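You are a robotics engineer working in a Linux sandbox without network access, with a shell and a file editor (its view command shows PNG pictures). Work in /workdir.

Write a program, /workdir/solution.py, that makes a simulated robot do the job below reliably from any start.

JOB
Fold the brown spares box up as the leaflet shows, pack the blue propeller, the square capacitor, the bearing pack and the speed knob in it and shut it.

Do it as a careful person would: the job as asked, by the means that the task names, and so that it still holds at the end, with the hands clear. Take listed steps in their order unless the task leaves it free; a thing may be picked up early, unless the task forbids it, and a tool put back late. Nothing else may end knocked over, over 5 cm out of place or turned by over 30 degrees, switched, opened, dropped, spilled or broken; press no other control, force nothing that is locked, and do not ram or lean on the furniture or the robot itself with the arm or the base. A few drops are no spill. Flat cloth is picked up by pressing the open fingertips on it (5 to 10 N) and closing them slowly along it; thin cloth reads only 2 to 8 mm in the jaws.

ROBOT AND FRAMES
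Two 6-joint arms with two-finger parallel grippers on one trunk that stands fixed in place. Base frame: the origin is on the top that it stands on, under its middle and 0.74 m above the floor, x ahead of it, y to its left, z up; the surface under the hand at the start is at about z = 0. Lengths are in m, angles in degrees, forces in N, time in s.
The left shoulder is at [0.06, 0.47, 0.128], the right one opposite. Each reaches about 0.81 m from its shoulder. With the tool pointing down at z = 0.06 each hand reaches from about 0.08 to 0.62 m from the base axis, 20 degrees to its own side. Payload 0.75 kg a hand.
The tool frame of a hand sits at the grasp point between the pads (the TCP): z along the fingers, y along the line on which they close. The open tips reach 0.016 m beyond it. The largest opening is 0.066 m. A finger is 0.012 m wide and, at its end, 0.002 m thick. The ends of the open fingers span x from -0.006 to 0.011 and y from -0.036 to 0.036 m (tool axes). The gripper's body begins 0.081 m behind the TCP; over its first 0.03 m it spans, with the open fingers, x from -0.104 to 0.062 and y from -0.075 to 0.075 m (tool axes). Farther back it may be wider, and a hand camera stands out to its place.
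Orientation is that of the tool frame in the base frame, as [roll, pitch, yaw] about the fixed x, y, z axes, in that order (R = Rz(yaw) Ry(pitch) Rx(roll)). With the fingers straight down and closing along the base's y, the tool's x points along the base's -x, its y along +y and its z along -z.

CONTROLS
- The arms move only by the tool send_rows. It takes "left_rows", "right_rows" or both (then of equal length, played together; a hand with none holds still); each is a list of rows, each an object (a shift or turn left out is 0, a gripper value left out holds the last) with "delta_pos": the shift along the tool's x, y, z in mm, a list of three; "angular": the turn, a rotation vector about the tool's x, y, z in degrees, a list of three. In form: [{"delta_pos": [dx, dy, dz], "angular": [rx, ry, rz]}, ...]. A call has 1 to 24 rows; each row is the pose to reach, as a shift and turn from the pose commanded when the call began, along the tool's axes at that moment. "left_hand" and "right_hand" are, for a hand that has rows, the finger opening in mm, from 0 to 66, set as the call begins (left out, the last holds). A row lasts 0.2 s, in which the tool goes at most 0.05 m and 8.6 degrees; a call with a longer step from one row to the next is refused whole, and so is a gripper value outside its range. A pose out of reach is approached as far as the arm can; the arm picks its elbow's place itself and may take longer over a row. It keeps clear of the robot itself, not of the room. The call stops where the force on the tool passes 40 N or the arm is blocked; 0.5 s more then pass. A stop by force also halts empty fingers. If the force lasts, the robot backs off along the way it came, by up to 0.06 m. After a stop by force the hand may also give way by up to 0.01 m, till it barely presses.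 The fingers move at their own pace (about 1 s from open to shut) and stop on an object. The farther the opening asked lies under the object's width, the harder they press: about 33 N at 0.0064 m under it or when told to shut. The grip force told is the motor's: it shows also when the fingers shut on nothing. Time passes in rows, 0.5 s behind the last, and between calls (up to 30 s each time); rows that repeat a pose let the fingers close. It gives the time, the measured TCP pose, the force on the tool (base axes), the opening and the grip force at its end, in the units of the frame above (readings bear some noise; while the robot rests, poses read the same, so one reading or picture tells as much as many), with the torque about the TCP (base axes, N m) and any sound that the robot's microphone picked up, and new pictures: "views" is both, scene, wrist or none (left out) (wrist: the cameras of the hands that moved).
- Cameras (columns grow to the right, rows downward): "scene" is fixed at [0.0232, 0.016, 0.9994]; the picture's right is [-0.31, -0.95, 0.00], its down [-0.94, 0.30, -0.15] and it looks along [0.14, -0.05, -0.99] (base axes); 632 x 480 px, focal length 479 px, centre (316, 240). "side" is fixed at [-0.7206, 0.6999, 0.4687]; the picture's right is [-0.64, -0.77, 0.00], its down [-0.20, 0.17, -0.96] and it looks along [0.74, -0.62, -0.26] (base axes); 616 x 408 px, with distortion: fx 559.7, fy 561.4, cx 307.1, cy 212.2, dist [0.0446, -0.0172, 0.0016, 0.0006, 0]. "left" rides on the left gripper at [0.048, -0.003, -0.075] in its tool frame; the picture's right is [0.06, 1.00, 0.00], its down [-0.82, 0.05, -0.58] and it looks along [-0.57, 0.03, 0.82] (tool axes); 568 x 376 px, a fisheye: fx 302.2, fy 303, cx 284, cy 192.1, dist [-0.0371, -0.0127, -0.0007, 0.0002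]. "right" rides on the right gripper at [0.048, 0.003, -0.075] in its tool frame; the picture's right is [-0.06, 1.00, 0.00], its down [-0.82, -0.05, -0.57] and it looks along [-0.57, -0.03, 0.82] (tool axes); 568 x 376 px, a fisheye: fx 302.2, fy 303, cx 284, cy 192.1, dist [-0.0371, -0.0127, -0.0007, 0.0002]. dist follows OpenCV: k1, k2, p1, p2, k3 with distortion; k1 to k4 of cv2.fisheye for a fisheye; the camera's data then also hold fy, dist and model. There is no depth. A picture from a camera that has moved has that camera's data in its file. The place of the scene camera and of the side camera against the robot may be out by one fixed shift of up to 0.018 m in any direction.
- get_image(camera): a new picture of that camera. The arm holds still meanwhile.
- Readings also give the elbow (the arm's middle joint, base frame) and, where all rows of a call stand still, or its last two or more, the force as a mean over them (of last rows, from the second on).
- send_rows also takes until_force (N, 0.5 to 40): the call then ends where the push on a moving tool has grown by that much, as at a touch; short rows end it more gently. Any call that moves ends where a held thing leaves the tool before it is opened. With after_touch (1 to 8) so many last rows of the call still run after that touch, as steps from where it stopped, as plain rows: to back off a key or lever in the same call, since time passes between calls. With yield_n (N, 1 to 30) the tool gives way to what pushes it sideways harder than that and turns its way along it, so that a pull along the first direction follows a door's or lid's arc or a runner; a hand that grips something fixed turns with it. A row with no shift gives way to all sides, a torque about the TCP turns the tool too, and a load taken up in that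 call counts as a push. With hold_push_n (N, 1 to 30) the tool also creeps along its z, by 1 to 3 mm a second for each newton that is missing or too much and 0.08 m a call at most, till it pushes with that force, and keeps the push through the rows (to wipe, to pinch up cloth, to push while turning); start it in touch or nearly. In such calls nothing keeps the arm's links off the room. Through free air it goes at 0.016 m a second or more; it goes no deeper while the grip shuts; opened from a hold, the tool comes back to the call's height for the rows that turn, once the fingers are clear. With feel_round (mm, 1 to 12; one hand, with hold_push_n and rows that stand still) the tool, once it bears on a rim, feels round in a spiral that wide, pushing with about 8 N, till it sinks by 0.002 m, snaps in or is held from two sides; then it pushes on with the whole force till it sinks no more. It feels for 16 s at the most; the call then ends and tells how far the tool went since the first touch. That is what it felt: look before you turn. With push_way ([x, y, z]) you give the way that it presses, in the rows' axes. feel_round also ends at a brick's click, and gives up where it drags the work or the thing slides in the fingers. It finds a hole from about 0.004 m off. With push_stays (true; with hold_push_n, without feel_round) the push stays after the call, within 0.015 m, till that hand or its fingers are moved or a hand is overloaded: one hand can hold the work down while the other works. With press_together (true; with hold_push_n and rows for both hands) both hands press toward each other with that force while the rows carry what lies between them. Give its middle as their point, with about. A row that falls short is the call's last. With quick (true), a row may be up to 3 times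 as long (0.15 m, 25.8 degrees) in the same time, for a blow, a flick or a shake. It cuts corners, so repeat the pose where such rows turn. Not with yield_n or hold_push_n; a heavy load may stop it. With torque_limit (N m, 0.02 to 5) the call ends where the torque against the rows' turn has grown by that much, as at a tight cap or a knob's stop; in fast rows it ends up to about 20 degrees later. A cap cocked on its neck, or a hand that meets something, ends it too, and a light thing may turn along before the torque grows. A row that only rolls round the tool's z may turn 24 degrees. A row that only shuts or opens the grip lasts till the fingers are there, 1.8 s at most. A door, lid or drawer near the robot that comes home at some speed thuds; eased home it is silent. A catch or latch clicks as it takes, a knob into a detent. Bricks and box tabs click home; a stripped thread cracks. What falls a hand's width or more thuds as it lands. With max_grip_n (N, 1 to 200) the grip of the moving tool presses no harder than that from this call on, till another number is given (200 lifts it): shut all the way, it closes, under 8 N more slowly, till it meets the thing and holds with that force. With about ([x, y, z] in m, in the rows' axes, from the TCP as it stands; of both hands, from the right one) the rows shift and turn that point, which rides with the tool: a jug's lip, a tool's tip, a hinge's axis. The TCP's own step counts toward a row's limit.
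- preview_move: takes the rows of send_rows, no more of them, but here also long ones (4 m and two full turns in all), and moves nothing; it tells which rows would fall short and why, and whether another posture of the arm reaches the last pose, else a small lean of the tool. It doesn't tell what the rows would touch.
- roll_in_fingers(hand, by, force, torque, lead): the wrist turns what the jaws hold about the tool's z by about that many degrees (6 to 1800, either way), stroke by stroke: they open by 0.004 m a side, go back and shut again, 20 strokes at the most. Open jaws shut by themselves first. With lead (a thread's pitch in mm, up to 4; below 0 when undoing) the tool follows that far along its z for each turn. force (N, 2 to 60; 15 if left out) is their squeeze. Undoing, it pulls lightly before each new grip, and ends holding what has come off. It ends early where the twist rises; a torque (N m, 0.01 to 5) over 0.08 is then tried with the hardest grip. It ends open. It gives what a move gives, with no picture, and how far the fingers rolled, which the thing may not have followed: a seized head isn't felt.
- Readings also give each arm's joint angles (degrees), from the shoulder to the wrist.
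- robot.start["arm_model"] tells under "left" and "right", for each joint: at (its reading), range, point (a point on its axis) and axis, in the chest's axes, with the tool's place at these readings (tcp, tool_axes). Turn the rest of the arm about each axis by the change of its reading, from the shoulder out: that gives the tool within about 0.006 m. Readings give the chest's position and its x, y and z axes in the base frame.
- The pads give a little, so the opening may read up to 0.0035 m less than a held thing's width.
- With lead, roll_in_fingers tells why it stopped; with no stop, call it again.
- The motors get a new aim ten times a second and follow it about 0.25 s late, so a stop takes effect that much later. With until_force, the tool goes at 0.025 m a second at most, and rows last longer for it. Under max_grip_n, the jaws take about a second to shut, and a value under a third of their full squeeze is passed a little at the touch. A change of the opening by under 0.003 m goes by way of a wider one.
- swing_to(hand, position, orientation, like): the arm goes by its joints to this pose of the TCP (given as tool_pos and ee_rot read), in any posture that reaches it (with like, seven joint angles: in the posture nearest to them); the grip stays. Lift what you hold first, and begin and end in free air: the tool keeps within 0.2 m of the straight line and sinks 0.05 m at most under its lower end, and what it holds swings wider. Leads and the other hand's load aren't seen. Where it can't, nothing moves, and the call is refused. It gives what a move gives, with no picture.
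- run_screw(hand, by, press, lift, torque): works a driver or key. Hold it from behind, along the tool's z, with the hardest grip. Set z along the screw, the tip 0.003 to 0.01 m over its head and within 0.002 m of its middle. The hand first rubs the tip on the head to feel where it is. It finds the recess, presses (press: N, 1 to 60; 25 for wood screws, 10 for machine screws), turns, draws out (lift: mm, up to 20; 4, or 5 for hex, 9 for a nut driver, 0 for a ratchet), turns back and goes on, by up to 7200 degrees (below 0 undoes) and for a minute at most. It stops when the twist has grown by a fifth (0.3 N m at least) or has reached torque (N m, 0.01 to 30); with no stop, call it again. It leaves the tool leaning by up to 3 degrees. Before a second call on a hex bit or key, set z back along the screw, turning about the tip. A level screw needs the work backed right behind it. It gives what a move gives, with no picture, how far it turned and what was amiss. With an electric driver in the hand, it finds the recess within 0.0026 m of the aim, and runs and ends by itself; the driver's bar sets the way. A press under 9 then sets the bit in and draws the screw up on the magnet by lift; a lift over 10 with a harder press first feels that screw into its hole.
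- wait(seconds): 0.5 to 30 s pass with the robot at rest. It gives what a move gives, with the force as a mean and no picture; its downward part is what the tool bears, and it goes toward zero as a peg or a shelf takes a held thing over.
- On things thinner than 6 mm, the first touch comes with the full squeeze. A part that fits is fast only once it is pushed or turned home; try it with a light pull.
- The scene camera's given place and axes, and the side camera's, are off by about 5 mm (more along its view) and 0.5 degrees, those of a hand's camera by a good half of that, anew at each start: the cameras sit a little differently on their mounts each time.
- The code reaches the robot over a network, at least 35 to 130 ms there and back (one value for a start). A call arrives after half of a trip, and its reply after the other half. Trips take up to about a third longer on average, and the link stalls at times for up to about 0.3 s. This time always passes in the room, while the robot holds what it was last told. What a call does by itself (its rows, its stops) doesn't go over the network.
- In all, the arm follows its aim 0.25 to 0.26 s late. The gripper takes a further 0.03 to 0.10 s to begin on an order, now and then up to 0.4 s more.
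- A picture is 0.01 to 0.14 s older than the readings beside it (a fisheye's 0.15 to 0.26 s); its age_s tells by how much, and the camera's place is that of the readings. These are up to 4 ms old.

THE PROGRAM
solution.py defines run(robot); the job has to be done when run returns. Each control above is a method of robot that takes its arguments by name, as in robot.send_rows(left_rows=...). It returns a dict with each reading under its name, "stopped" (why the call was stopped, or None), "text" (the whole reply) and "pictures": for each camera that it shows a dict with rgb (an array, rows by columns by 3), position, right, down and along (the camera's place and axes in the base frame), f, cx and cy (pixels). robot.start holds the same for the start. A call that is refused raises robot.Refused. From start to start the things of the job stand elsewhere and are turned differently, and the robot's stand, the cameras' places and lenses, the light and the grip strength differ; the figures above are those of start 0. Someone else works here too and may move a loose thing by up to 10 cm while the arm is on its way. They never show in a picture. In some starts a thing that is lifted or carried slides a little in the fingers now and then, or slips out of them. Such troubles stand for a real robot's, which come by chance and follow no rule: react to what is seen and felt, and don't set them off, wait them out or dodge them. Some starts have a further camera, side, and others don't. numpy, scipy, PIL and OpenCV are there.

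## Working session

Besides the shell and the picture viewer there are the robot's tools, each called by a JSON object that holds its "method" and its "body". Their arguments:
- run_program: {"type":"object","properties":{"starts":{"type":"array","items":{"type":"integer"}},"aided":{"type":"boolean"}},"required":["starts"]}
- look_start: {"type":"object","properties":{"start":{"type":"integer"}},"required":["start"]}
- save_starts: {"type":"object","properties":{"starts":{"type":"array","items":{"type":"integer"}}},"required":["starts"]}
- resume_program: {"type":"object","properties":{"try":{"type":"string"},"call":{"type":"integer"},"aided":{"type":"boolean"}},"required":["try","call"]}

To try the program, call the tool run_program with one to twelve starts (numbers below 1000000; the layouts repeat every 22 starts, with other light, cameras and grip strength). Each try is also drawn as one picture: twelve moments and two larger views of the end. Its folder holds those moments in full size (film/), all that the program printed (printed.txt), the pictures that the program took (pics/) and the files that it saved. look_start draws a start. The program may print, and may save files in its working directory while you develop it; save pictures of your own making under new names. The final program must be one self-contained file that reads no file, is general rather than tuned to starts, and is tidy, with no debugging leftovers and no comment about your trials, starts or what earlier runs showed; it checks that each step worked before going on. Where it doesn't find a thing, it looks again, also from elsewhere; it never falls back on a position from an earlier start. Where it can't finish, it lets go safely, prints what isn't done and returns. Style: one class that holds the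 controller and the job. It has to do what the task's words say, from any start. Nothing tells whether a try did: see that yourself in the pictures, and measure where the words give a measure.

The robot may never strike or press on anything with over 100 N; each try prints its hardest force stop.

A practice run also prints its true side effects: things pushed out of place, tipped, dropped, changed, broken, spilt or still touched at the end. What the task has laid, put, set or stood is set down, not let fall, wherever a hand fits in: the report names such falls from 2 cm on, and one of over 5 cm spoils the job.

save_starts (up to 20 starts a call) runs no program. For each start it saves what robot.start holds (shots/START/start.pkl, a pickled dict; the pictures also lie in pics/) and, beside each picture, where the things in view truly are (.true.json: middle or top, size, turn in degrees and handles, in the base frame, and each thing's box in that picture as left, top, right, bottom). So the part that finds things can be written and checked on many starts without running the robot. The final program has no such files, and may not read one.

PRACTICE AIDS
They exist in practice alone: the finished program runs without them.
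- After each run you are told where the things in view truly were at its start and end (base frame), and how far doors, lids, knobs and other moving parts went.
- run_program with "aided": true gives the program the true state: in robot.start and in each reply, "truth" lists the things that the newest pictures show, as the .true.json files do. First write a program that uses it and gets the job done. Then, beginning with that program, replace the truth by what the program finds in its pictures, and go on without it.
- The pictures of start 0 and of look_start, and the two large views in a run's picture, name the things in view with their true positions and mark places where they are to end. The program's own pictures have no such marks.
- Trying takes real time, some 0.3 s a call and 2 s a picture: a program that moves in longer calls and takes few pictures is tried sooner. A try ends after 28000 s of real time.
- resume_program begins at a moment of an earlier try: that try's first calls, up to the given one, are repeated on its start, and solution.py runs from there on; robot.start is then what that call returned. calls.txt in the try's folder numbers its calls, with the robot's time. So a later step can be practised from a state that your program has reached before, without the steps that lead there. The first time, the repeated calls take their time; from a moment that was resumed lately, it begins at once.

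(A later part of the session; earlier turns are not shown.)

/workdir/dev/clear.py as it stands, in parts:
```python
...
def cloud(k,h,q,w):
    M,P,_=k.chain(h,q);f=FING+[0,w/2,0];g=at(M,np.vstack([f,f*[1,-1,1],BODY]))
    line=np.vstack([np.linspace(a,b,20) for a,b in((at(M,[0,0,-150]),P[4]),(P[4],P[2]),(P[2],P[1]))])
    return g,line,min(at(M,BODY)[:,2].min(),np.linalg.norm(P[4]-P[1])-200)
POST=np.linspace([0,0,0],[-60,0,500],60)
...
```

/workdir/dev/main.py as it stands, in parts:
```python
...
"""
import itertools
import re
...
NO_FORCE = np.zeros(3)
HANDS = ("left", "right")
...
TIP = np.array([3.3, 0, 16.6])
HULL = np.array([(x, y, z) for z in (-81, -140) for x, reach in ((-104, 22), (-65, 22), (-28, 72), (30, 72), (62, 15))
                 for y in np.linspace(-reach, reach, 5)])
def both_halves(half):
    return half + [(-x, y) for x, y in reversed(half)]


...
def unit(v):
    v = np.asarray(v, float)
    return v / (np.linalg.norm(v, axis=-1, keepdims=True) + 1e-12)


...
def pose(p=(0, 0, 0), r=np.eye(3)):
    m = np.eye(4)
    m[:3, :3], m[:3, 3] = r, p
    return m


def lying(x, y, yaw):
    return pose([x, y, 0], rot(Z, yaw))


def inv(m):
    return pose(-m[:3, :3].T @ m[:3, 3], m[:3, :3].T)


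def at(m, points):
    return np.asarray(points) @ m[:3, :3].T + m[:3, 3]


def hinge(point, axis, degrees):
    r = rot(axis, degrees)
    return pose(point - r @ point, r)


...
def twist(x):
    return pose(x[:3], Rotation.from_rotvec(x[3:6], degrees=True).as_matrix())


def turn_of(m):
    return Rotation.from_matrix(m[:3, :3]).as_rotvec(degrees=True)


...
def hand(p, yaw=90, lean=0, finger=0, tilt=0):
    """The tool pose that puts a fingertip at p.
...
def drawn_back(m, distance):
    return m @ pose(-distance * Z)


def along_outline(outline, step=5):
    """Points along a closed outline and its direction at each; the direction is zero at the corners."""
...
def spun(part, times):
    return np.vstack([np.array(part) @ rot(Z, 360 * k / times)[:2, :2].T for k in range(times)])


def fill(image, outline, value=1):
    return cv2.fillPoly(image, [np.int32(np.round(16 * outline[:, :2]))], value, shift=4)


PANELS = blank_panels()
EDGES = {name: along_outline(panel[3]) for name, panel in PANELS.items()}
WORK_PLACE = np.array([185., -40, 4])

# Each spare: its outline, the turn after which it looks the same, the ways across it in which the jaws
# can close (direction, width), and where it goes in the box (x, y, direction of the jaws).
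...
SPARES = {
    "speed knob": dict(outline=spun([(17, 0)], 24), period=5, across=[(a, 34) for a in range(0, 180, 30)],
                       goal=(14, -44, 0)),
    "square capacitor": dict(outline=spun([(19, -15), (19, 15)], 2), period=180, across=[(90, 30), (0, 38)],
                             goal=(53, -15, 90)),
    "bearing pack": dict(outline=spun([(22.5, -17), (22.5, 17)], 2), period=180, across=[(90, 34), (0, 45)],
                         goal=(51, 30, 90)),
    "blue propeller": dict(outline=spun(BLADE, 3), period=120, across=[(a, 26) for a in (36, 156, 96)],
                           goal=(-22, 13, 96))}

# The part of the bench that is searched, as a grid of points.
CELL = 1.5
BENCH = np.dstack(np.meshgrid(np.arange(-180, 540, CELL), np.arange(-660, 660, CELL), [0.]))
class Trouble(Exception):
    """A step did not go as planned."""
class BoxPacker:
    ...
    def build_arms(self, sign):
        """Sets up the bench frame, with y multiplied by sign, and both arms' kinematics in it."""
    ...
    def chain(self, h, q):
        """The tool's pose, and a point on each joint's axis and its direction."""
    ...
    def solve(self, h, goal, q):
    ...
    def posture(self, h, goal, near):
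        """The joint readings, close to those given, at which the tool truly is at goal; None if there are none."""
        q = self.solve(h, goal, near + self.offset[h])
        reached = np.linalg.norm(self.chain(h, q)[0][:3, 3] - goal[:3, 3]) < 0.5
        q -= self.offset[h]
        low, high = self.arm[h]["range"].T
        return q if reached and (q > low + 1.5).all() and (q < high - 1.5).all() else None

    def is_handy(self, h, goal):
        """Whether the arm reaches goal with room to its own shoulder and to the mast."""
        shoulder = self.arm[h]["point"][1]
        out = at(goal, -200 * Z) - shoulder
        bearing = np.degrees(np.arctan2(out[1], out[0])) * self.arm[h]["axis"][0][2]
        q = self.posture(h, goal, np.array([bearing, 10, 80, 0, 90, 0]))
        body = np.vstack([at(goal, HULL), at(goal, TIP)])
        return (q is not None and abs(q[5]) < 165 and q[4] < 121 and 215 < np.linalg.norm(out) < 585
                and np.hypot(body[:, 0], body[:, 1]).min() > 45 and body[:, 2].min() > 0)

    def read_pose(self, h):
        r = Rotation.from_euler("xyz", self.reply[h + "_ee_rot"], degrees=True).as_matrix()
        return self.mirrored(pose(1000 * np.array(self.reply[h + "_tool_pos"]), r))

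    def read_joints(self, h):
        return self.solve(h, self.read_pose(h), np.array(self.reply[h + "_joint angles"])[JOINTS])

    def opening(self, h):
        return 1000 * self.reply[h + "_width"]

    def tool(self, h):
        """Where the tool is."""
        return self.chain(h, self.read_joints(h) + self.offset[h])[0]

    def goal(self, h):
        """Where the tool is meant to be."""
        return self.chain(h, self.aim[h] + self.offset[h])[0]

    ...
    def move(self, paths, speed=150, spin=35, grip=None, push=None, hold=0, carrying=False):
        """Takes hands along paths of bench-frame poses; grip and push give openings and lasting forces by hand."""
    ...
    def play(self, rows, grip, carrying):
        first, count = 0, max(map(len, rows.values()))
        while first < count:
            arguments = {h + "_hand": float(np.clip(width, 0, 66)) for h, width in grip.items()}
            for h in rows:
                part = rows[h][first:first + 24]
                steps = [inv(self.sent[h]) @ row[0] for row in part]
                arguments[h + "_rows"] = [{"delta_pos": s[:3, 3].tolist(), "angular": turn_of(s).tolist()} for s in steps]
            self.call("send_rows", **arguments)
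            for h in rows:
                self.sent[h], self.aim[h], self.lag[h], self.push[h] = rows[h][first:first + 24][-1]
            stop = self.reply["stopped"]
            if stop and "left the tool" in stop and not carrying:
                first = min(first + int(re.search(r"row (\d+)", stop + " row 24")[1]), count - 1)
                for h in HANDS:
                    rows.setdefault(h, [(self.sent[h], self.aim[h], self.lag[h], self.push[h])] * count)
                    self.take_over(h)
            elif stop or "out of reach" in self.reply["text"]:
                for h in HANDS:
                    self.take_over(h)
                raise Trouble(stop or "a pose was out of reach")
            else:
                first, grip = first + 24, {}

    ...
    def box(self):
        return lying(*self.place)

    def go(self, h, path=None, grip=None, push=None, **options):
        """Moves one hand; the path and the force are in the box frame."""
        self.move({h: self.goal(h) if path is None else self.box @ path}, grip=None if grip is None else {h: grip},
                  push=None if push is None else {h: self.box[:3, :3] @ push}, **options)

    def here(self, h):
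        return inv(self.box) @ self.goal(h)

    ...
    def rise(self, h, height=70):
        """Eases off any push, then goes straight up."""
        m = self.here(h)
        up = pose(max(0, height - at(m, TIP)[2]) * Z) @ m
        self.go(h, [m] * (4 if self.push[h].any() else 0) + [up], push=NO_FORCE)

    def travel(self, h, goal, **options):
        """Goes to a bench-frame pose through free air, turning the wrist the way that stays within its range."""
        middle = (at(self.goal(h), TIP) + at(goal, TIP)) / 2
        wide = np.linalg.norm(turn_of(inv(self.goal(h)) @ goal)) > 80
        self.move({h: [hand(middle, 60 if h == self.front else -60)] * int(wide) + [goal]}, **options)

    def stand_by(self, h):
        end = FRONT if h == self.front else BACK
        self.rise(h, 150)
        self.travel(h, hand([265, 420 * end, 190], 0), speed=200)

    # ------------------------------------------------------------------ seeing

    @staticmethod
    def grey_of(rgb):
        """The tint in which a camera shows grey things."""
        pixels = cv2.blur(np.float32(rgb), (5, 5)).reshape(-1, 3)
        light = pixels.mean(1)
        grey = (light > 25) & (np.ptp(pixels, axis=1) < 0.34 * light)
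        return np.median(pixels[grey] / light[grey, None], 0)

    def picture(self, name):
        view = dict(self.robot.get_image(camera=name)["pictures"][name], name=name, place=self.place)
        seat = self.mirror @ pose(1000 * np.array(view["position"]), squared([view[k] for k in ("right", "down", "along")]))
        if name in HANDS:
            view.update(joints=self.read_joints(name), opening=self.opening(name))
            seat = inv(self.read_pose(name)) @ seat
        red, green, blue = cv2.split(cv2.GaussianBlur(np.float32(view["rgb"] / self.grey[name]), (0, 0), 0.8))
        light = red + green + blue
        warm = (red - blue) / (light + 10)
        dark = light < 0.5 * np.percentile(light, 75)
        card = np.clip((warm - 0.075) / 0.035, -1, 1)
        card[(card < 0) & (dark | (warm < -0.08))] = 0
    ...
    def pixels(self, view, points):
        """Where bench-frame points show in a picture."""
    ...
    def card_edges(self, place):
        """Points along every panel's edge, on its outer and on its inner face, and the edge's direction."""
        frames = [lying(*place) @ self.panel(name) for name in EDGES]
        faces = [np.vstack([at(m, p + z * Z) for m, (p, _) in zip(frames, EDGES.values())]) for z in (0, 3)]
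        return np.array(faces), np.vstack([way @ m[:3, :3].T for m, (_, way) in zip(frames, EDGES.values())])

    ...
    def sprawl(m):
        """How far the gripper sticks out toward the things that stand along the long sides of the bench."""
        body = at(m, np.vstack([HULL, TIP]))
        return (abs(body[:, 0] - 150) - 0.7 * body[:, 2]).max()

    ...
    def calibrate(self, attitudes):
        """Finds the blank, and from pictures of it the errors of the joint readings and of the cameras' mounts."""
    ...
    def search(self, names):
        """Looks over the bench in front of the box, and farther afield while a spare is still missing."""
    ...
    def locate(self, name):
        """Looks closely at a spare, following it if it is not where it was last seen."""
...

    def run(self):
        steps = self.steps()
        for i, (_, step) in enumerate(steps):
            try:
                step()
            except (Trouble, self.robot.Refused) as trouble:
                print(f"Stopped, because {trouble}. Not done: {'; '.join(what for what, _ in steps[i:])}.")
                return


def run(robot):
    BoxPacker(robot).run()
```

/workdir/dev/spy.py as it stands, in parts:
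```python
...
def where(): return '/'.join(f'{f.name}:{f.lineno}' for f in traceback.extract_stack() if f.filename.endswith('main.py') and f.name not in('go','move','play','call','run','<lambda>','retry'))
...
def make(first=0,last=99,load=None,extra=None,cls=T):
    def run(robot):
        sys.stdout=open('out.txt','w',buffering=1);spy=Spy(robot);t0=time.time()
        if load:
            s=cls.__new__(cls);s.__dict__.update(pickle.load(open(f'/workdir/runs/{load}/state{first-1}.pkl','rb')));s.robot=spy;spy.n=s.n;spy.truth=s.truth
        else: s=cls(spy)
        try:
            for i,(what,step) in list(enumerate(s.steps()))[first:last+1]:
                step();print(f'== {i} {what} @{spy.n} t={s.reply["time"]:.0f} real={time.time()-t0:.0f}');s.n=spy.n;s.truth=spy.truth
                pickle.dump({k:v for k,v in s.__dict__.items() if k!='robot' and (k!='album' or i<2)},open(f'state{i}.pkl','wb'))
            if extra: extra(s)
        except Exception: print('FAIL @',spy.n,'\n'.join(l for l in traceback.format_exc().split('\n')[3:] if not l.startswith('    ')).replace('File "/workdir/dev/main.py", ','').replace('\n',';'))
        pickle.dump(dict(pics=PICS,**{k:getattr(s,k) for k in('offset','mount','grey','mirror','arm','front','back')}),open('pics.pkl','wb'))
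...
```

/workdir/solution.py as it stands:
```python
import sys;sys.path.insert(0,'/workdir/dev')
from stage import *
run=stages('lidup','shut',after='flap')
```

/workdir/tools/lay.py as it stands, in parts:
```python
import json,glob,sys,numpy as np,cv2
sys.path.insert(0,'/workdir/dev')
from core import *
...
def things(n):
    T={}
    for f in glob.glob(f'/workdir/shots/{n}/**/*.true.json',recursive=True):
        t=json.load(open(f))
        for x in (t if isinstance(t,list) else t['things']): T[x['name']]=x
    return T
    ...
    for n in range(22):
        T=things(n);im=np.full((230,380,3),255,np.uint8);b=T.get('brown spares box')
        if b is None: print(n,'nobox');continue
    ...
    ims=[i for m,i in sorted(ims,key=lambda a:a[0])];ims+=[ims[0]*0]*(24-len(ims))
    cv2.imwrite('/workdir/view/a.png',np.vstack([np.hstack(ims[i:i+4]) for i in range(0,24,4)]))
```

```bash
cd /workdir && python3 - <<'E'
s=open('dev/main.py').read()
a=s.index("    def is_handy(self");b=s.index("    def read_pose(self")
s=s[:a]+'''    def natural_posture(self, h, goal):
        out = at(goal, -200 * Z) - self.arm[h]["point"][1]
        bearing = np.degrees(np.arctan2(out[1], out[0])) * self.arm[h]["axis"][0][2]
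        roll = -turn_of(inv(self.chain(h, np.array([bearing, 10, 80, 0, 90, 0]))[0]) @ goal)[2]
        return self.posture(h, goal, np.array([bearing, 10, 80, 0, 90, roll * self.arm[h]["axis"][0][2]]))

    def is_handy(self, h, goal):
        """Whether the arm reaches goal with room to its own shoulder and to the mast."""
        body = np.vstack([at(goal, HULL), at(goal, TIP)])
        if (not 215 < np.linalg.norm(at(goal, -200 * Z) - self.arm[h]["point"][1]) < 585
                or np.hypot(body[:, 0], body[:, 1]).min() < 45):
            return False
        q = self.natural_posture(h, goal)
        return q is not None and abs(q[5]) < 165 and 15 < q[4] < 121

'''+s[b:]
a=s.index("    def travel(self");b=s.index("    def stand_by(self")
s=s[:a]+'''    def travel(self, h, goal, **options):
        """Goes to a bench-frame pose round the arm's own shoulder, with the fingertips changing height evenly."""
        q = self.natural_posture(h, goal)
        if q is None:
            raise Trouble(f"the {h} hand cannot reach its pose")
        postures = np.linspace(self.aim[h], q, 2 + int(abs(q - self.aim[h]).max() / 20))
        path = np.array([self.chain(h, q + self.offset[h])[0] for q in postures])
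        heights = np.array([at(m, TIP)[2] for m in path])
        path[:, 2, 3] += np.linspace(heights[0], heights[-1], len(path)) - heights
        self.move({h: path[1:]}, **options)

    def let_go(self, h):
        """Frees a hand from whatever it was doing and takes it up, as far as that is possible."""
        for motion in (lambda: self.go(h, push=NO_FORCE, grip=self.opening(h) + 14, hold=3),
                       lambda: self.go(h, drawn_back(self.here(h), 45), speed=60),
                       lambda: self.rise(h, 110)):
            with contextlib.suppress(Trouble, self.robot.Refused):
                motion()

    def persist(self, attempt, failure, tries=4):
        """Repeats attempt(number of the try) until it tells of success."""
        for number in range(tries):
            try:
                if attempt(number):
                    return
            except Trouble as trouble:
                print(f"Trying again, because {trouble}.")
                for h in HANDS:
                    self.let_go(h)
        raise Trouble(failure)

'''+s[b:]
s=s.replace("import itertools","import contextlib\nimport itertools")
a=s.index("    def run(self):")
s=s[:a]+'''    def best_grasp(self, name, upright):
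        """The roomiest handy grasp as (pose, width), or None; an upright one suits the spare's place in the box."""
        x, y, yaw = self.spares[name]
        others = [at(lying(*place), along_outline(SPARES[other]["outline"])[0])[:, :2]
                  for other, place in self.spares.items() if other != name]
        others = np.vstack([*others, spun([(42, 0)], 36), self.arm[self.front]["point"][0][:2] + spun([(100, 0)], 90)])
        across = [(way, width) for way, width in SPARES[name]["across"] if not upright or width == SPARES[name]["across"][0][1]]
        grasps = []
        for (way, width), flip, lean in itertools.product(across, (-90, 90), (0,) if upright else (0, 20, -20, 35, -35)):
            m = hand([x, y, GRASP_HEIGHT], yaw + way + flip)
            m = hinge([x, y, GRASP_HEIGHT], m[:3, 1], lean) @ m
            tips = at(m, TIP + np.outer([-1, 1], Y) * (width / 2 + 12))[:, None, :2]
            room = np.linalg.norm(others - tips, axis=2).min()
            turn = np.linalg.norm(turn_of(inv(self.goal(self.front)) @ m))
            grasps.append((abs(lean) + width + turn / 10 + 6 * max(0, 15 - room) + max(0, self.sprawl(m) - 170), m, width))
        return next(((m, width) for _, m, width in sorted(grasps, key=lambda g: g[0]) if self.is_handy(self.front, m)), None)

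    def pick(self, name, grasp):
        """Grips a spare and returns the tool's pose relative to it."""
        h, (m, width) = self.front, grasp
        self.travel(h, pose(55 * Z) @ m, grip={h: 66}, hold=3)
        score, place = self.spot(self.picture(h), [name], self.spares[name], 90)[name]
        if score < 0.8 or np.linalg.norm((place - self.spares[name])[:2]) > 8:
            raise Trouble(f"the {name} has moved")
        self.move({h: pose(25 * Z) @ m}, grip={h: width + 15}, speed=60)
        self.move({h: m}, speed=40, hold=1)
        self.move({}, grip={h: 0}, hold=4)
        if self.opening(h) < 12:
            raise Trouble(f"the {name} is not between the fingers")
        return inv(lying(*self.spares[name])) @ m

    def carry(self, name, path, speed=110):
        """Takes the held spare along a path of tool poses, keeping track of where it is if it slips out."""
        try:
            for m in path:
                self.travel(self.front, m, speed=speed, carrying=True)
                if self.opening(self.front) < 12:
                    raise Trouble(f"the {name} has slipped out")
        finally:
            self.spares[name][:2] = at(self.tool(self.front), TIP)[:2]

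    def set_down(self, name, m):
        h = self.front
        self.carry(name, [pose(10 * Z) @ m], 60)
        self.move({h: m}, speed=25, hold=2, carrying=True)
        self.move({}, grip={h: self.opening(h) + 8}, hold=3)
        self.move({h: pose(60 * Z) @ m}, speed=80)

    @staticmethod
    def work_room(places):
        """For each point of the bench, the distance to the room that the blank needs at these places."""
        free = np.ones(BENCH.shape[:2], np.uint8)
        for place, outline in itertools.product(places, [p[3] for p in PANELS.values()] + [FINGER_ROOM]):
            fill(free, (at(lying(*place), np.insert(outline, 2, 0, 1)) - BENCH[0, 0]) / CELL, 0)
        return cv2.distanceTransform(free, cv2.DIST_L2, 5) * CELL

    def park(self, name, room):
        """Moves a spare to a bare spot that is easy to reach and out of the box's way."""
        h, radius = self.front, SPARES[name]["radius"]
        self.locate(name)
        grasp = self.best_grasp(name, upright=False)
        if grasp is None:
            raise Trouble(f"the {name} is out of reach")
        x, y = BENCH[..., 0], BENCH[..., 1]
        bare = cv2.morphologyEx(np.uint8(self.bare), cv2.MORPH_CLOSE, np.ones((5, 5), np.uint8))
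        gaps = [cv2.distanceTransform(bare, cv2.DIST_L2, 5) * CELL + 10, room]
        gaps += [np.hypot(x - p[0], y - p[1]) - SPARES[other]["radius"] for other, p in self.spares.items() if other != name]
        out = np.linalg.norm(BENCH[..., :2] - self.arm[h]["point"][0][:2], axis=2)
        way = np.linalg.norm(BENCH[..., :2] - self.spares[name][:2], axis=2)
        merit = np.minimum(np.min(gaps, 0) - radius, 30) - way / 50 - 1000 * ((out < 205) | (x > 350 - radius) | (x < 110) | (y < -500))
        spot = BENCH.reshape(-1, 3)[merit.argmax()]
        held = inv(lying(*self.spares[name])) @ grasp[0]
        places = [np.array([*spot[:2], self.spares[name][2] + turn]) for turn in (0, -30, 30, -60, 60, -90, 90, -135, 135)]
        place = next((p for p in places if self.is_handy(h, lying(*p) @ held)), None)
        if merit.max() < -5 or place is None:
            raise Trouble(f"there is no room to put the {name} aside")
        self.pick(name, grasp)
        self.carry(name, [pose(27 * Z) @ grasp[0], pose(27 * Z) @ lying(*place) @ held])
        self.set_down(name, lying(*place) @ held)
        self.spares[name] = place
        return True

    def clear_bench(self):
        """Puts aside the spares that lie where the blank will be slid and folded."""
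        for _ in range(4):
            self.search(list(SPARES))
            room = self.work_room(np.linspace(self.place, WORK_PLACE, 12))
            cells = {name: np.int32((p[:2] - BENCH[0, 0, :2]) / CELL) for name, p in self.spares.items()}
            in_the_way = [name for name, (i, j) in cells.items() if room[j, i] < SPARES[name]["radius"] + 12]
            if not in_the_way:
                return
            for name in reversed(in_the_way):
                self.persist(lambda _: self.park(name, room), f"the {name} could not be put aside", 6)
        raise Trouble("the spares stay in the way")

    def slide_blank(self, number):
        """Slides the blank, under two fingertips, to where both hands reach all of it."""
        self.rise(self.front, 110)
        self.travel(self.front, hand(at(self.box, [0, -140, 0]) * [0.5, 1, 0] + [95, 0, 130], 90, 20), grip={self.front: 66})
        self.survey(self.front)
        if (abs(self.place - WORK_PLACE) < np.multiply([4, 6, 1.5], 1 + number / 4)).all():
            return True
        paths = {}
        for h, y, leans in ((self.front, -140, (20, 35)), (self.back, 110, (-20, 0, 12, 24))):
            spot = [np.clip(170 - at(self.box, [0, y, 0])[0], -60, 60), y, 3]
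            points = [at(lying(*place), spot) for place in np.linspace(self.place, WORK_PLACE, 5)]
            lean = next((a for a in leans if self.is_handy(h, hand(points[0], 0, a))), leans[-1])
            paths[h] = [hand(p, 0, lean) for p in points]
            self.travel(h, pose(100 * Z) @ paths[h][0], grip={h: 0})
        self.move({h: pose(15 * Z) @ path[0] for h, path in paths.items()}, speed=100)
        self.move({h: path[0] for h, path in paths.items()}, speed=40)
        force = 9 + 2 * number
        self.move({}, push=dict.fromkeys(HANDS, -force * Z))
        self.move(paths, speed=30, hold=1,
                  push={h: force * (0.5 * unit(path[-1][:3, 3] - path[0][:3, 3]) - Z) for h, path in paths.items()})
        self.move({}, push=dict.fromkeys(HANDS, NO_FORCE))
        self.move({h: pose(60 * Z) @ path[-1] for h, path in paths.items()}, speed=80)
        self.find_blank()
        return False

    def position_blank(self):
        self.persist(self.slide_blank, "the flat box does not slide to the middle", 7)
        self.calibrate([(0, 0, 25, 130, 260), (0, 35, -25, 130, 240), (50, -15, -20, 150, 230), (100, 0, 0, 170, 200),
                        (150, 20, 10, 110, 260), (90, 45, 0, 60, 230), (60, 15, 30, 60, 300), (-45, 10, 0, 130, 240)])

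    # ------------------------------------------------------------------ the job

    def steps(self):
        return [("find the flat box", self.get_bearings),
                ("make room for it", self.clear_bench),
                ("slide it between the arms", self.position_blank)]

'''+s[a:]
s=s.replace('''WORK_PLACE = np.array([185., -40, 4])
''','''WORK_PLACE = np.array([185., -40, 4])
FINGER_ROOM = both_halves([(70, -215), (145, -160), (145, 0)])
''')
s=s.replace('''# The part of the bench''','''GRASP_HEIGHT = 8

# The part of the bench''').replace('''96))}

GRASP''','''96))}
GRASP''')
for k,r in(('period=5,','17'),('period=180, across=[(90, 30)','24'),('period=180, across=[(90, 34)','28'),('period=120','54')): s=s.replace(k,f'radius={r}, '+k)
open('dev/main.py','w').write(s)
E
cat > tools/dry2.py <<'E'
# kinematic dry run of dev/main.py on layouts: python3 tools/dry2.py first last layouts...
import sys,os,pickle,traceback;sys.path[:0]=['/workdir/tools','/workdir/dev']
from lay import things
from clear import cloud,POST
from scipy.spatial import cKDTree
from main import *
import main,spy
main.STIFFNESS*=1e4
class Fake:
    class Refused(Exception): pass
    def __init__(s,n):
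        s.start=pickle.load(open(f'/workdir/shots/{n}/start.pkl','rb'));s.k=BoxPacker(s);s.r=dict(s.start);s.P=dict(s.k.sent);s.q=dict(s.k.aim);s.T=things(n);s.w=dict(left=66,right=66);s.seen={}
        l=s.T.get('leaflet') or dict(centre=[-.15,.1,0],yaw=90);s.L=inv(lying(l['centre'][0]*1000,l['centre'][1]*1000,l['yaw']))
    def put(s,h,M):
        s.P[h]=M;s.q[h]=s.k.solve(h,M,s.q[h]);s.r=dict(s.r)
        s.r.update({h+'_tool_pos':M[:3,3]/1000,h+'_ee_rot':Rotation.from_matrix(M[:3,:3]).as_euler('xyz',degrees=True),h+'_joint angles':np.insert(s.q[h],2,0)})
    def swing_to(s,hand,position,orientation,like): s.put(hand,pose(np.array(position)*1000,Rotation.from_euler('xyz',orientation,degrees=True).as_matrix()));return s.r
    def send_rows(s,**k):
        P=dict(s.P);hs=[h for h in HANDS if h+'_rows' in k];n=len(k[hs[0]+'_rows']);G=[]
        for h in hs:
            if h+'_hand' in k: s.w[h]=k[h+'_hand'];s.r[h+'_width']=s.w[h]/1000 or W()
        for i in list(range(n))[::-3][::-1]:
            for h in hs: r=k[h+'_rows'][i];s.put(h,P[h]@twist(np.r_[r['delta_pos'],r['angular']]))
            (a,la,za),(b,lb,zb)=[cloud(s.k,h,s.q[h],s.w[h]) for h in HANDS];d=lambda p,r:cKDTree(p).query(r)[0].min()
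            def leaf(p):
                p=at(s.L,p);return np.max([abs(p[:,0])-210,p[:,1]-96,((p[:,2])*193-(p[:,1]+96.5)*265)/328,p[:,2]-265],0).min()
            ab=np.vstack([a,b]);low=ab[ab[:,2]<135]
            G.append([min(d(a,b),d(a,lb)-35,d(b,la)-35,d(la,lb)-70),min(d(ab,POST),d(la,POST)-35,d(lb,POST)-35,*(np.hypot(low[:,0],low[:,1])-8))-15,min(za,zb),min(leaf(ab),leaf(np.vstack([la,lb]))-35),
               min(min((s.q[h]-s.k.arm[h]['range'][:,0]).min(),(s.k.arm[h]['range'][:,1]-s.q[h]).min(),abs(s.q[h][4])-6) for h in hs)])
        G=np.min(G,0)
        if (G<[15,15,8,15,4]).any(): w=spy.where();s.seen[w]=np.minimum(s.seen.get(w,G),G)
        s.r['time']+=.2*n+.6;s.r['text']='click';return s.r
    def wait(s,seconds): s.r['time']+=seconds;return s.r
def W():
    w=spy.where()
    return .037 if 'pinch' in w or 'pick' in w else .0085 if 'clasp' in w.split('/')[-1] or 'roll' in w else .002
class Dry(BoxPacker):
    slid=0;npic=0
    def true(s,k):
        t=s.robot.T.get(k) or dict(centre=[.3,-.3*s.mirror[1,1]],yaw=0);M=s.mirror@lying(t['centre'][0]*1000,t['centre'][1]*1000,t['yaw']);return np.array([M[0,3],M[1,3],np.degrees(np.arctan2(-M[0,1],M[1,1]))])
    def picture(s,n): s.npic+=1;return dict(place=s.place)
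    def find_blank(s):
        for h in HANDS: s.stand_by(h)
        s.slid|='slide' in spy.where();s.place=WORK_PLACE+DELTA if s.slid else s.true('brown spares box');return dict(place=s.place)
    def fit(s,v,*a): print('views',len(v),end=' ');return np.ones(len(v))
    def survey(s,h,*c,**k):
        for x in c: s.fold[x[0]][0]=x[1]
    def spot(s,v,names,*a):
        s.bare[:]=1;return {n:(2,s.spares.get(n,s.true(n)).copy()) for n in names}
DELTA=np.array(eval(os.environ.get('D','0,0,0')))
first,last=map(int,sys.argv[1:3])
for n in map(int,sys.argv[3:]) if sys.argv[3:] else range(22):
    f=Fake(n);s=Dry(f);print('\n#',n,end=' ')
    try:
        if first:
            if abs(s.true('brown spares box')[2])>90: s.build_arms(-1)
            s.slid=1;s.find_blank();s.spares={k:np.array([300,-300-60*i,20.]) for i,k in enumerate(SPARES)}
        for what,step in s.steps()[first:last+1]: step()
    except Exception: print('FAIL',';'.join(l for l in traceback.format_exc().split('\n')[3:] if not l.startswith('    ')).replace('File "/workdir/dev/main.py", ',''))
    print('t',round(f.r['time']),'pics',s.npic,end='')
    for w,G in f.seen.items(): print('\n   ',' '.join(f'{k}={g:.0f}' for k,g,l in zip('arms post table/shoulder leaflet joint'.split(),G,[15,15,8,15,4]) if g<l),w[-70:],end='')
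print()
E
time python3 tools/dry2.py 0 2 0 2 7
```

```text
# 0 views 9 views 18 t 226 pics 34
# 2 views 9 views 18 t 184 pics 30
# 7 views 9 views 18 t 212 pics 32/workdir/dev/main.py:776: RuntimeWarning: overflow encountered in multiply
  gaps = [cv2.distanceTransform(bare, cv2.DIST_L2, 5) * CELL + 10, room]

real	0m10.776s
user	0m10.551s
sys	0m0.264s
```

```bash
cd /workdir && sed -i 's/s.bare\[:\]=1;/s.bare[5:-5,5:-5]=1;/' tools/dry2.py && python3 - <<'E'
import sys,pickle;sys.path.insert(0,'dev')
from main import *
class R: start=pickle.load(open('shots/2/start.pkl','rb'))
s=BoxPacker(R)
for sg in(1,-1):
    s.build_arms(sg)
    for h in HANDS:
        m,p,w=s.chain(h,np.array([50,10,80,0,90,0.]));print(sg,h,s.arm[h]['axis'][0].round(2),(w[5]@m[:3,2]).round(2),m[:3,3].round())
E
time python3 tools/dry2.py 0 2
```

```text
1 left [ 0.  0. -1.] -1.0 [324. 155. 214.]
1 right [0. 0. 1.] 1.0 [ 324. -155.  214.]
-1 left [0. 0. 1.] 1.0 [ 324. -155.  214.]
-1 right [ 0.  0. -1.] -1.0 [324. 155. 214.]

# 0 views 9 views 18 t 226 pics 34
# 1 views 9 views 18 t 212 pics 32
# 2 views 9 views 18 t 184 pics 30
# 3 views 9 Trying again, because there is no room to put the square capacitor aside.
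Trying again, because there is no room to put the square capacitor aside.
Trying again, because there is no room to put the square capacitor aside.
Trying again, because there is no room to put the square capacitor aside.
Trying again, because there is no room to put the square capacitor aside.
Trying again, because there is no room to put the square capacitor aside.
FAIL   line 803, in clear_bench;  line 415, in persist;main.Trouble: the square capacitor could not be put aside;
t 136 pics 21
# 4 views 9 views 18 t 232 pics 34
    post=12 clear_bench:803/persist:409/park:787/pick:731/travel:395
# 5 views 9 views 18 t 209 pics 32
# 6 views 9 views 18 t 208 pics 32
# 7 views 9 views 18 t 212 pics 32
# 8 views 9 views 18 t 229 pics 34
# 9 views 9 views 18 t 229 pics 34
# 10 views 9 views 18 t 215 pics 32
# 11 views 9 views 18 t 205 pics 32
# 12 views 9 views 18 t 168 pics 28
# 13 views 9 views 18 t 186 pics 30
# 14 views 10 Trying again, because there is no room to put the blue propeller aside.
Trying again, because there is no room to put the blue propeller aside.
Trying again, because there is no room to put the blue propeller aside.
Trying again, because there is no room to put the blue propeller aside.
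Trying again, because there is no room to put the blue propeller aside.
Trying again, because there is no room to put the blue propeller aside.
FAIL   line 803, in clear_bench;  line 415, in persist;main.Trouble: the blue propeller could not be put aside;
t 119 pics 20
# 15 views 9 views 18 t 163 pics 28
# 16 views 9 views 18 t 232 pics 34
# 17 views 9 views 18 t 195 pics 30
    post=14 clear_bench:803/persist:409/park:787/pick:731/travel:395
# 18 views 9 views 18 t 210 pics 32
# 19 views 9 views 18 t 228 pics 34
# 20 views 9 views 18 t 188 pics 30
# 21 views 9 views 18 t 191 pics 30
real	1m19.261s
user	1m18.490s
sys	0m0.888s
```

```bash
cd /workdir && wc -l dev/main.py; python3 - <<'E'
import sys,pickle;sys.path[:0]=['dev','tools']
from lay import things
from main import *
ims=[]
for n in range(22):
    class R:
        start=pickle.load(open(f'shots/{n}/start.pkl','rb'))
        def get_image(camera): return R.start
    s=BoxPacker(R);sg=1 if np.cos(np.radians(things(n)['brown spares box']['yaw']))>0 else -1;s.build_arms(sg);v=s.picture('scene')
    y,x=np.meshgrid(np.arange(-750,150,3.),np.arange(550,-50,-3.));im=cv2.remap(v['rgb'][...,::-1].copy(),np.float32(s.pixels(v,np.dstack([x,y,0*x]))),None,1)
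    cv2.rectangle(im,((750-545)//3,(550-350)//3),((750-260)//3,(550-110)//3),(0,0,255));cv2.putText(im,str(n),(3,14),0,.5,(0,255,255));ims.append((sg,im))
ims=[i for _,i in sorted(ims,key=lambda a:-a[0])];ims+=[ims[0]*0]*3
cv2.imwrite('view/a.png',np.vstack([np.hstack(ims[i:i+5]) for i in range(0,25,5)]))
E
```

```text
854 dev/main.py
```

View /workdir/view/a.png

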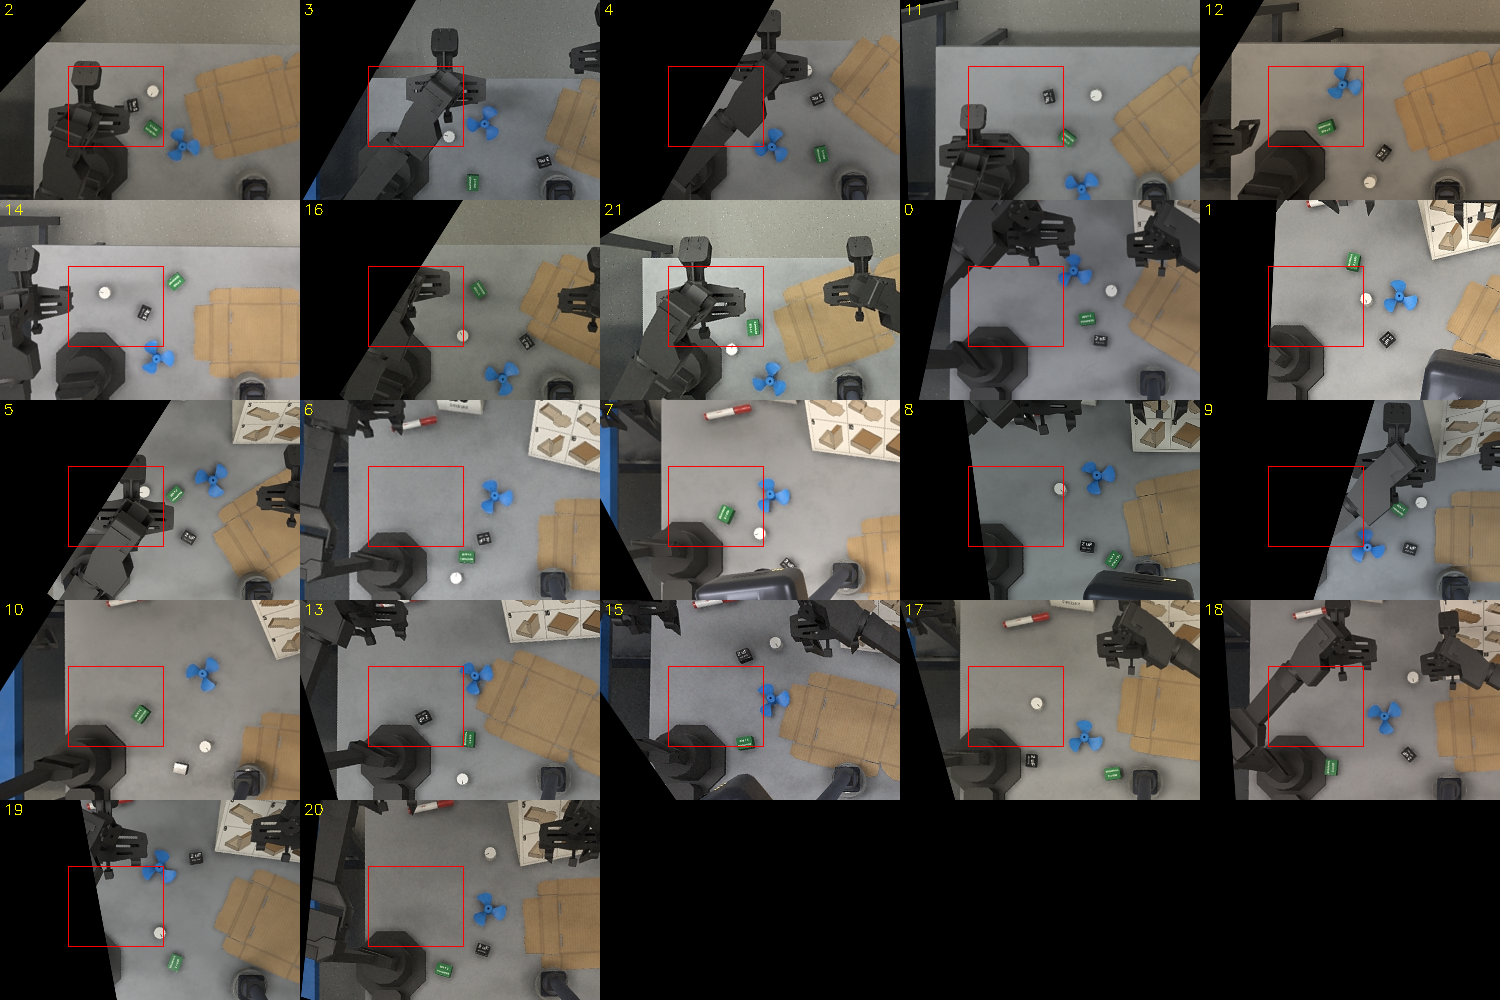

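```bash
cd /workdir
python3 - <<'E'
s=open('dev/main.py').read()
s=s.replace("merit = np.minimum(np.min(gaps, 0) - radius, 30) - way / 50 - 1000 * ((out < 205) | (x > 350 - radius) | (x < 110) | (y < -500))",
"""table_end = max(self.card_edges(place)[0][..., 0].max() for place in (self.place, WORK_PLACE))
        allowed = (out > 197) & (x > 60) & (x < table_end - 35) & (y > -515)
        merit = np.where(allowed, np.minimum(np.min(gaps, 0) - radius, 20) - way / 50, -np.inf)""")
s=s.replace("if merit.max() < -5 or","if merit.max() < 0 or")
s=s.replace("np.hypot(body[:, 0], body[:, 1]).min() < 45","np.hypot(body[:, 0], body[:, 1]).min() < 50")
open('dev/main.py','w').write(s)
E
cat > tools/m <<'E'
#!/bin/bash
echo "import sys;sys.path.insert(0,'/workdir/dev')
from spy import *
run=make($1)" > /workdir/solution.py
E
chmod +x tools/m; python3 tools/dry2.py 0 2 3 4 14 16 17 21; tools/m "0,0,extra=lambda s:(s.search(list(SPARES)),[s.locate(n) for n in SPARES])"
```

```text
# 3 views 9 Trying again, because there is no room to put the square capacitor aside.
Trying again, because there is no room to put the square capacitor aside.
Trying again, because there is no room to put the square capacitor aside.
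Trying again, because there is no room to put the square capacitor aside.
Trying again, because there is no room to put the square capacitor aside.
Trying again, because there is no room to put the square capacitor aside.
FAIL   line 805, in clear_bench;  line 415, in persist;main.Trouble: the square capacitor could not be put aside;
t 136 pics 21
# 4 views 9 views 18 t 228 pics 34
# 14 views 10 views 19 t 186 pics 31
# 16 views 9 views 18 t 230 pics 34
# 17 views 9 views 18 t 195 pics 30
# 21 views 9 views 18 t 188 pics 30
```

```bash
cd /workdir && python3 - <<'E'
s=open('dev/main.py').read()
a=s.index("        gaps = [cv2.distanceTransform(bare");b=s.index("        out = np.linalg.norm(BENCH")
s=s[:a]+'''        for other in self.spares.keys() - {name}:
            self.cross_out(bare, self.spares[other], SPARES[other]["outline"])
        gap = np.minimum(cv2.distanceTransform(bare, cv2.DIST_L2, 5) * CELL, room) - radius
'''+s[b:]
s=s.replace("np.minimum(np.min(gaps, 0) - radius, 20) - way / 50","np.minimum(gap, 18) - way / 50")
s=s.replace('''    @staticmethod
    def work_room(places):''','''    @staticmethod
    def cross_out(cells, place, outline):
        fill(cells, (at(lying(*place), np.insert(outline, 2, 0, 1)) - BENCH[0, 0]) / CELL, 0)

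    def work_room(self, places):''')
s=s.replace("            fill(free, (at(lying(*place), np.insert(outline, 2, 0, 1)) - BENCH[0, 0]) / CELL, 0)\n        return","            self.cross_out(free, place, outline)\n        return")
s=s.replace('SPARES[name]["radius"] + 12]','SPARES[name]["radius"] + 8]').replace("if merit.max() < 0 or","if merit.max() < -2 or")
open('dev/main.py','w').write(s)
E
python3 tools/dry2.py 0 2 3 
```

```text
# 3 views 9 Trying again, because there is no room to put the square capacitor aside.
Trying again, because there is no room to put the square capacitor aside.
Trying again, because there is no room to put the square capacitor aside.
Trying again, because there is no room to put the square capacitor aside.
Trying again, because there is no room to put the square capacitor aside.
Trying again, because there is no room to put the square capacitor aside.
FAIL   line 809, in clear_bench;  line 415, in persist;main.Trouble: the square capacitor could not be put aside;
t 136 pics 21
```

{"method": "run_program", "body": {"starts": [2,7,10], "aided": true}}

```text
start 2: the program ran to its end; ended at 56 s after 32 calls; force stops 0; side effects: none; picture: runs/052_start2/film.png
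truly, at the start (base frame, m): brown spares box middle [0.233, -0.007, 0.002], turned -15.0 degrees; blue propeller middle [0.119, -0.202, 0.011], turned 91.0 degrees; brown spares box inside top [0.233, -0.006, 0.003], turned -15.0 degrees; square capacitor middle [0.235, -0.353, 0.009], turned -11.0 degrees; bearing pack middle [0.166, -0.294, 0.009], turned 126.0 degrees; speed knob middle [0.279, -0.294, 0.009], turned 113.0 degrees; brown spares box lid flap middle [0.307, 0.278, 0.002], turned to 0.0 degrees (shut 90.0, open 0.0); brown spares box inner wall middle [0.193, -0.16, 0.002], turned to -0.0 degrees (shut 90.0, open 0.0); brown spares box right front ear middle [0.313, -0.137, 0.002], turned to -0.0 degrees (shut 90.0, open 0.0); brown spares box wall top middle [0.2, -0.134, 0.002], turned to -0.0 degrees (shut 90.0, open 0.0); brown spares box front wall middle [0.206, -0.107, 0.002], turned to -0.0 degrees (shut 90.0, open 0.0); brown spares box lid middle [0.283, 0.188, 0.002], turned to -0.0 degrees (shut 90.0, open 0.0); brown spares box right lid wing middle [0.381, 0.165, 0.002], turned to 0.0 degrees (shut 90.0, open 0.0); brown spares box left lid wing middle [0.187, 0.216, 0.002], turned to 0.0 degrees (shut 90.0, open 0.0)
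truly, at the end (base frame, m): brown spares box middle [0.233, -0.007, 0.002], turned -15.0 degrees; blue propeller middle [0.119, -0.202, 0.011], turned 91.0 degrees; brown spares box inside top [0.233, -0.006, 0.003], turned -15.0 degrees; square capacitor middle [0.235, -0.353, 0.009], turned -11.0 degrees; bearing pack middle [0.166, -0.294, 0.009], turned 126.0 degrees; speed knob middle [0.279, -0.294, 0.009], turned 113.0 degrees; brown spares box lid flap middle [0.307, 0.278, 0.002], turned to 0.0 degrees (shut 90.0, open 0.0); brown spares box left lid wing middle [0.187, 0.216, 0.002], turned to 0.0 degrees (shut 90.0, open 0.0); brown spares box lid middle [0.283, 0.188, 0.002], turned to -0.0 degrees (shut 90.0, open 0.0); brown spares box inner wall middle [0.193, -0.16, 0.002], turned to -0.0 degrees (shut 90.0, open 0.0); brown spares box right lid wing middle [0.381, 0.165, 0.002], turned to 0.0 degrees (shut 90.0, open 0.0); brown spares box right front ear middle [0.313, -0.137, 0.002], turned to -0.0 degrees (shut 90.0, open 0.0); brown spares box wall top middle [0.2, -0.134, 0.002], turned to -0.0 degrees (shut 90.0, open 0.0); brown spares box front wall middle [0.206, -0.107, 0.002], turned to -0.0 degrees (shut 90.0, open 0.0); brown spares box left back ear middle [0.152, 0.12, 0.002], turned to 0.0 degrees (shut 90.0, open 0.0); brown spares box back wall middle [0.259, 0.093, 0.002], turned to -0.0 degrees (shut 90.0, open 0.0)
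truly, parts that move: brown spares box lid flap turns from 90 (shut) to 0 (open) degrees: 0 at the start, 0 to 0 on the way, 0 at the end; brown spares box inner wall turns from 90 (shut) to 0 (open) degrees: -0 at the start, -0 to -0 on the way, -0 at the end; brown spares box right front ear turns from 90 (shut) to 0 (open) degrees: -0 at the start, -0 to -0 on the way, -0 at the end; brown spares box wall top turns from 90 (shut) to 0 (open) degrees: -0 at the start, -0 to -0 on the way, -0 at the end; brown spares box front wall turns from 90 (shut) to 0 (open) degrees: -0 at the start, -0 to -0 on the way, -0 at the end; brown spares box lid turns from 90 (shut) to 0 (open) degrees: -0 at the start, -0 to -0 on the way, -0 at the end; brown spares box right lid wing turns from 90 (shut) to 0 (open) degrees: 0 at the start, 0 to 0 on the way, 0 at the end; brown spares box left lid wing turns from 90 (shut) to 0 (open) degrees: 0 at the start, 0 to 0 on the way, 0 at the end

start 7: the program ran to its end; ended at 56 s after 32 calls; force stops 0; side effects: none; picture: runs/052_start7/film.png
truly, at the start (base frame, m): brown spares box middle [0.056, -0.184, 0.002], turned -174.0 degrees; blue propeller middle [0.238, 0.221, 0.01], turned -103.0 degrees; brown spares box inside top [0.056, -0.185, 0.003], turned -174.0 degrees; square capacitor middle [0.035, 0.174, 0.009], turned -134.0 degrees; bearing pack middle [0.184, 0.355, 0.009], turned -24.0 degrees; speed knob middle [0.127, 0.255, 0.009], turned 18.0 degrees; brown spares box left lid wing middle [0.176, -0.377, 0.002], turned to 0.0 degrees (shut 90.0, open 0.0); marker pen middle [0.48, 0.35, 0.009], turned -78.0 degrees; brown spares box left back ear middle [0.176, -0.275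, 0.002], turned to 0.0 degrees (shut 90.0, open 0.0); leaflet middle [0.442, -0.115, 0.133], turned -97.0 degrees; brown spares box lid middle [0.076, -0.384, 0.002], turned to 0.0 degrees (shut 90.0, open 0.0); desk calendar middle [0.56, 0.21, 0.065], turned -98.0 degrees; brown spares box left side middle [0.166, -0.173, 0.002], turned to 0.0 degrees (shut 90.0, open 0.0); brown spares box back wall middle [0.066, -0.286, 0.002], turned to -0.0 degrees (shut 90.0, open 0.0)
truly, at the end (base frame, m): brown spares box middle [0.056, -0.184, 0.002], turned -174.0 degrees; blue propeller middle [0.238, 0.221, 0.01], turned -103.0 degrees; brown spares box inside top [0.056, -0.185, 0.003], turned -174.0 degrees; square capacitor middle [0.035, 0.174, 0.009], turned -134.0 degrees; bearing pack middle [0.184, 0.355, 0.009], turned -24.0 degrees; speed knob middle [0.127, 0.255, 0.009], turned 18.0 degrees; brown spares box left lid wing middle [0.176, -0.377, 0.002], turned to 0.0 degrees (shut 90.0, open 0.0); brown spares box left back ear middle [0.176, -0.275, 0.002], turned to 0.0 degrees (shut 90.0, open 0.0); brown spares box lid middle [0.076, -0.384, 0.002], turned to 0.0 degrees (shut 90.0, open 0.0); marker pen middle [0.48, 0.35, 0.009], turned -78.0 degrees; brown spares box back wall middle [0.066, -0.286, 0.002], turned to -0.0 degrees (shut 90.0, open 0.0); brown spares box left side middle [0.166, -0.173, 0.002], turned to 0.0 degrees (shut 90.0, open 0.0); brown spares box right lid wing middle [-0.024, -0.397, 0.002], turned to 0.0 degrees (shut 90.0, open 0.0); leaflet middle [0.442, -0.115, 0.133], turned -97.0 degrees; desk calendar middle [0.56, 0.21, 0.065], turned -98.0 degrees; brown spares box right back ear middle [-0.044, -0.297, 0.002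], turned to 0.0 degrees (shut 90.0, open 0.0)
truly, parts that move: brown spares box left lid wing turns from 90 (shut) to 0 (open) degrees: 0 at the start, 0 to 0 on the way, 0 at the end; brown spares box left back ear turns from 90 (shut) to 0 (open) degrees: 0 at the start, 0 to 0 on the way, 0 at the end; brown spares box lid turns from 90 (shut) to 0 (open) degrees: 0 at the start, 0 to 0 on the way, 0 at the end; brown spares box left side turns from 90 (shut) to 0 (open) degrees: 0 at the start, 0 to 0 on the way, 0 at the end; brown spares box back wall turns from 90 (shut) to 0 (open) degrees: -0 at the start, -0 to -0 on the way, -0 at the end; brown spares box right lid wing turns from 90 (shut) to 0 (open) degrees: 0 at the start, 0 to 0 on the way, 0 at the end; brown spares box right back ear turns from 90 (shut) to 0 (open) degrees: 0 at the start, 0 to 0 on the way, 0 at the end; brown spares box inner wall turns from 90 (shut) to 0 (open) degrees: 0 at the start, 0 to 0 on the way, 0 at the end

start 10: the program ran to its end; ended at 56 s after 32 calls; force stops 0; side effects: none; picture: runs/052_start10/film.png
truly, at the start (base frame, m): brown spares box middle [0.054, -0.152, 0.002], turned 172.0 degrees; blue propeller middle [0.315, 0.139, 0.01], turned 71.0 degrees; brown spares box inside top [0.053, -0.153, 0.003], turned 172.0 degrees; square capacitor middle [0.034, 0.203, 0.009], turned -103.0 degrees; bearing pack middle [0.193, 0.32, 0.009], turned 143.0 degrees; speed knob middle [0.099, 0.129, 0.009], turned 131.0 degrees; leaflet middle [0.506, -0.251, 0.133], turned -73.0 degrees; marker pen middle [0.53, 0.35, 0.009], turned -78.0 degrees; brown spares box left lid wing middle [0.126, -0.368, 0.002], turned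 to 0.0 degrees (shut 90.0, open 0.0); brown spares box left back ear middle [0.149, -0.268, 0.002], turned to 0.0 degrees (shut 90.0, open 0.0); desk calendar middle [0.61, 0.21, 0.065], turned -98.0 degrees; brown spares box left side middle [0.163, -0.166, 0.002], turned to 0.0 degrees (shut 90.0, open 0.0); brown spares box lid middle [0.027, -0.351, 0.002], turned to -0.0 degrees (shut 90.0, open 0.0)
truly, at the end (base frame, m): brown spares box middle [0.054, -0.152, 0.002], turned 172.0 degrees; blue propeller middle [0.315, 0.139, 0.01], turned 71.0 degrees; brown spares box inside top [0.053, -0.153, 0.003], turned 172.0 degrees; square capacitor middle [0.034, 0.203, 0.009], turned -103.0 degrees; bearing pack middle [0.193, 0.32, 0.009], turned 143.0 degrees; speed knob middle [0.099, 0.129, 0.009], turned 131.0 degrees; brown spares box left lid wing middle [0.126, -0.368, 0.002], turned to 0.0 degrees (shut 90.0, open 0.0); brown spares box left back ear middle [0.149, -0.268, 0.002], turned to 0.0 degrees (shut 90.0, open 0.0); leaflet middle [0.506, -0.251, 0.133], turned -73.0 degrees; brown spares box lid middle [0.027, -0.351, 0.002], turned to -0.0 degrees (shut 90.0, open 0.0); marker pen middle [0.53, 0.35, 0.009], turned -78.0 degrees; brown spares box left side middle [0.163, -0.166, 0.002], turned to 0.0 degrees (shut 90.0, open 0.0); brown spares box back wall middle [0.04, -0.254, 0.002], turned to -0.0 degrees (shut 90.0, open 0.0); brown spares box right lid wing middle [-0.073, -0.341, 0.002], turned to 0.0 degrees (shut 90.0, open 0.0); brown spares box left front ear middle [0.177, -0.062, 0.002], turned to -0.0 degrees (shut 90.0, open 0.0); desk calendar middle [0.61, 0.21, 0.065], turned -98.0 degrees
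truly, parts that move: brown spares box left lid wing turns from 90 (shut) to 0 (open) degrees: 0 at the start, 0 to 0 on the way, 0 at the end; brown spares box left back ear turns from 90 (shut) to 0 (open) degrees: 0 at the start, 0 to 0 on the way, 0 at the end; brown spares box left side turns from 90 (shut) to 0 (open) degrees: 0 at the start, 0 to 0 on the way, 0 at the end; brown spares box lid turns from 90 (shut) to 0 (open) degrees: -0 at the start, -0 to -0 on the way, -0 at the end; brown spares box back wall turns from 90 (shut) to 0 (open) degrees: -0 at the start, -0 to -0 on the way, -0 at the end; brown spares box right lid wing turns from 90 (shut) to 0 (open) degrees: 0 at the start, 0 to 0 on the way, 0 at the end; brown spares box left front ear turns from 90 (shut) to 0 (open) degrees: -0 at the start, -0 to -0 on the way, -0 at the end; brown spares box inner wall turns from 90 (shut) to 0 (open) degrees: 0 at the start, 0 to 0 on the way, 0 at the end
```

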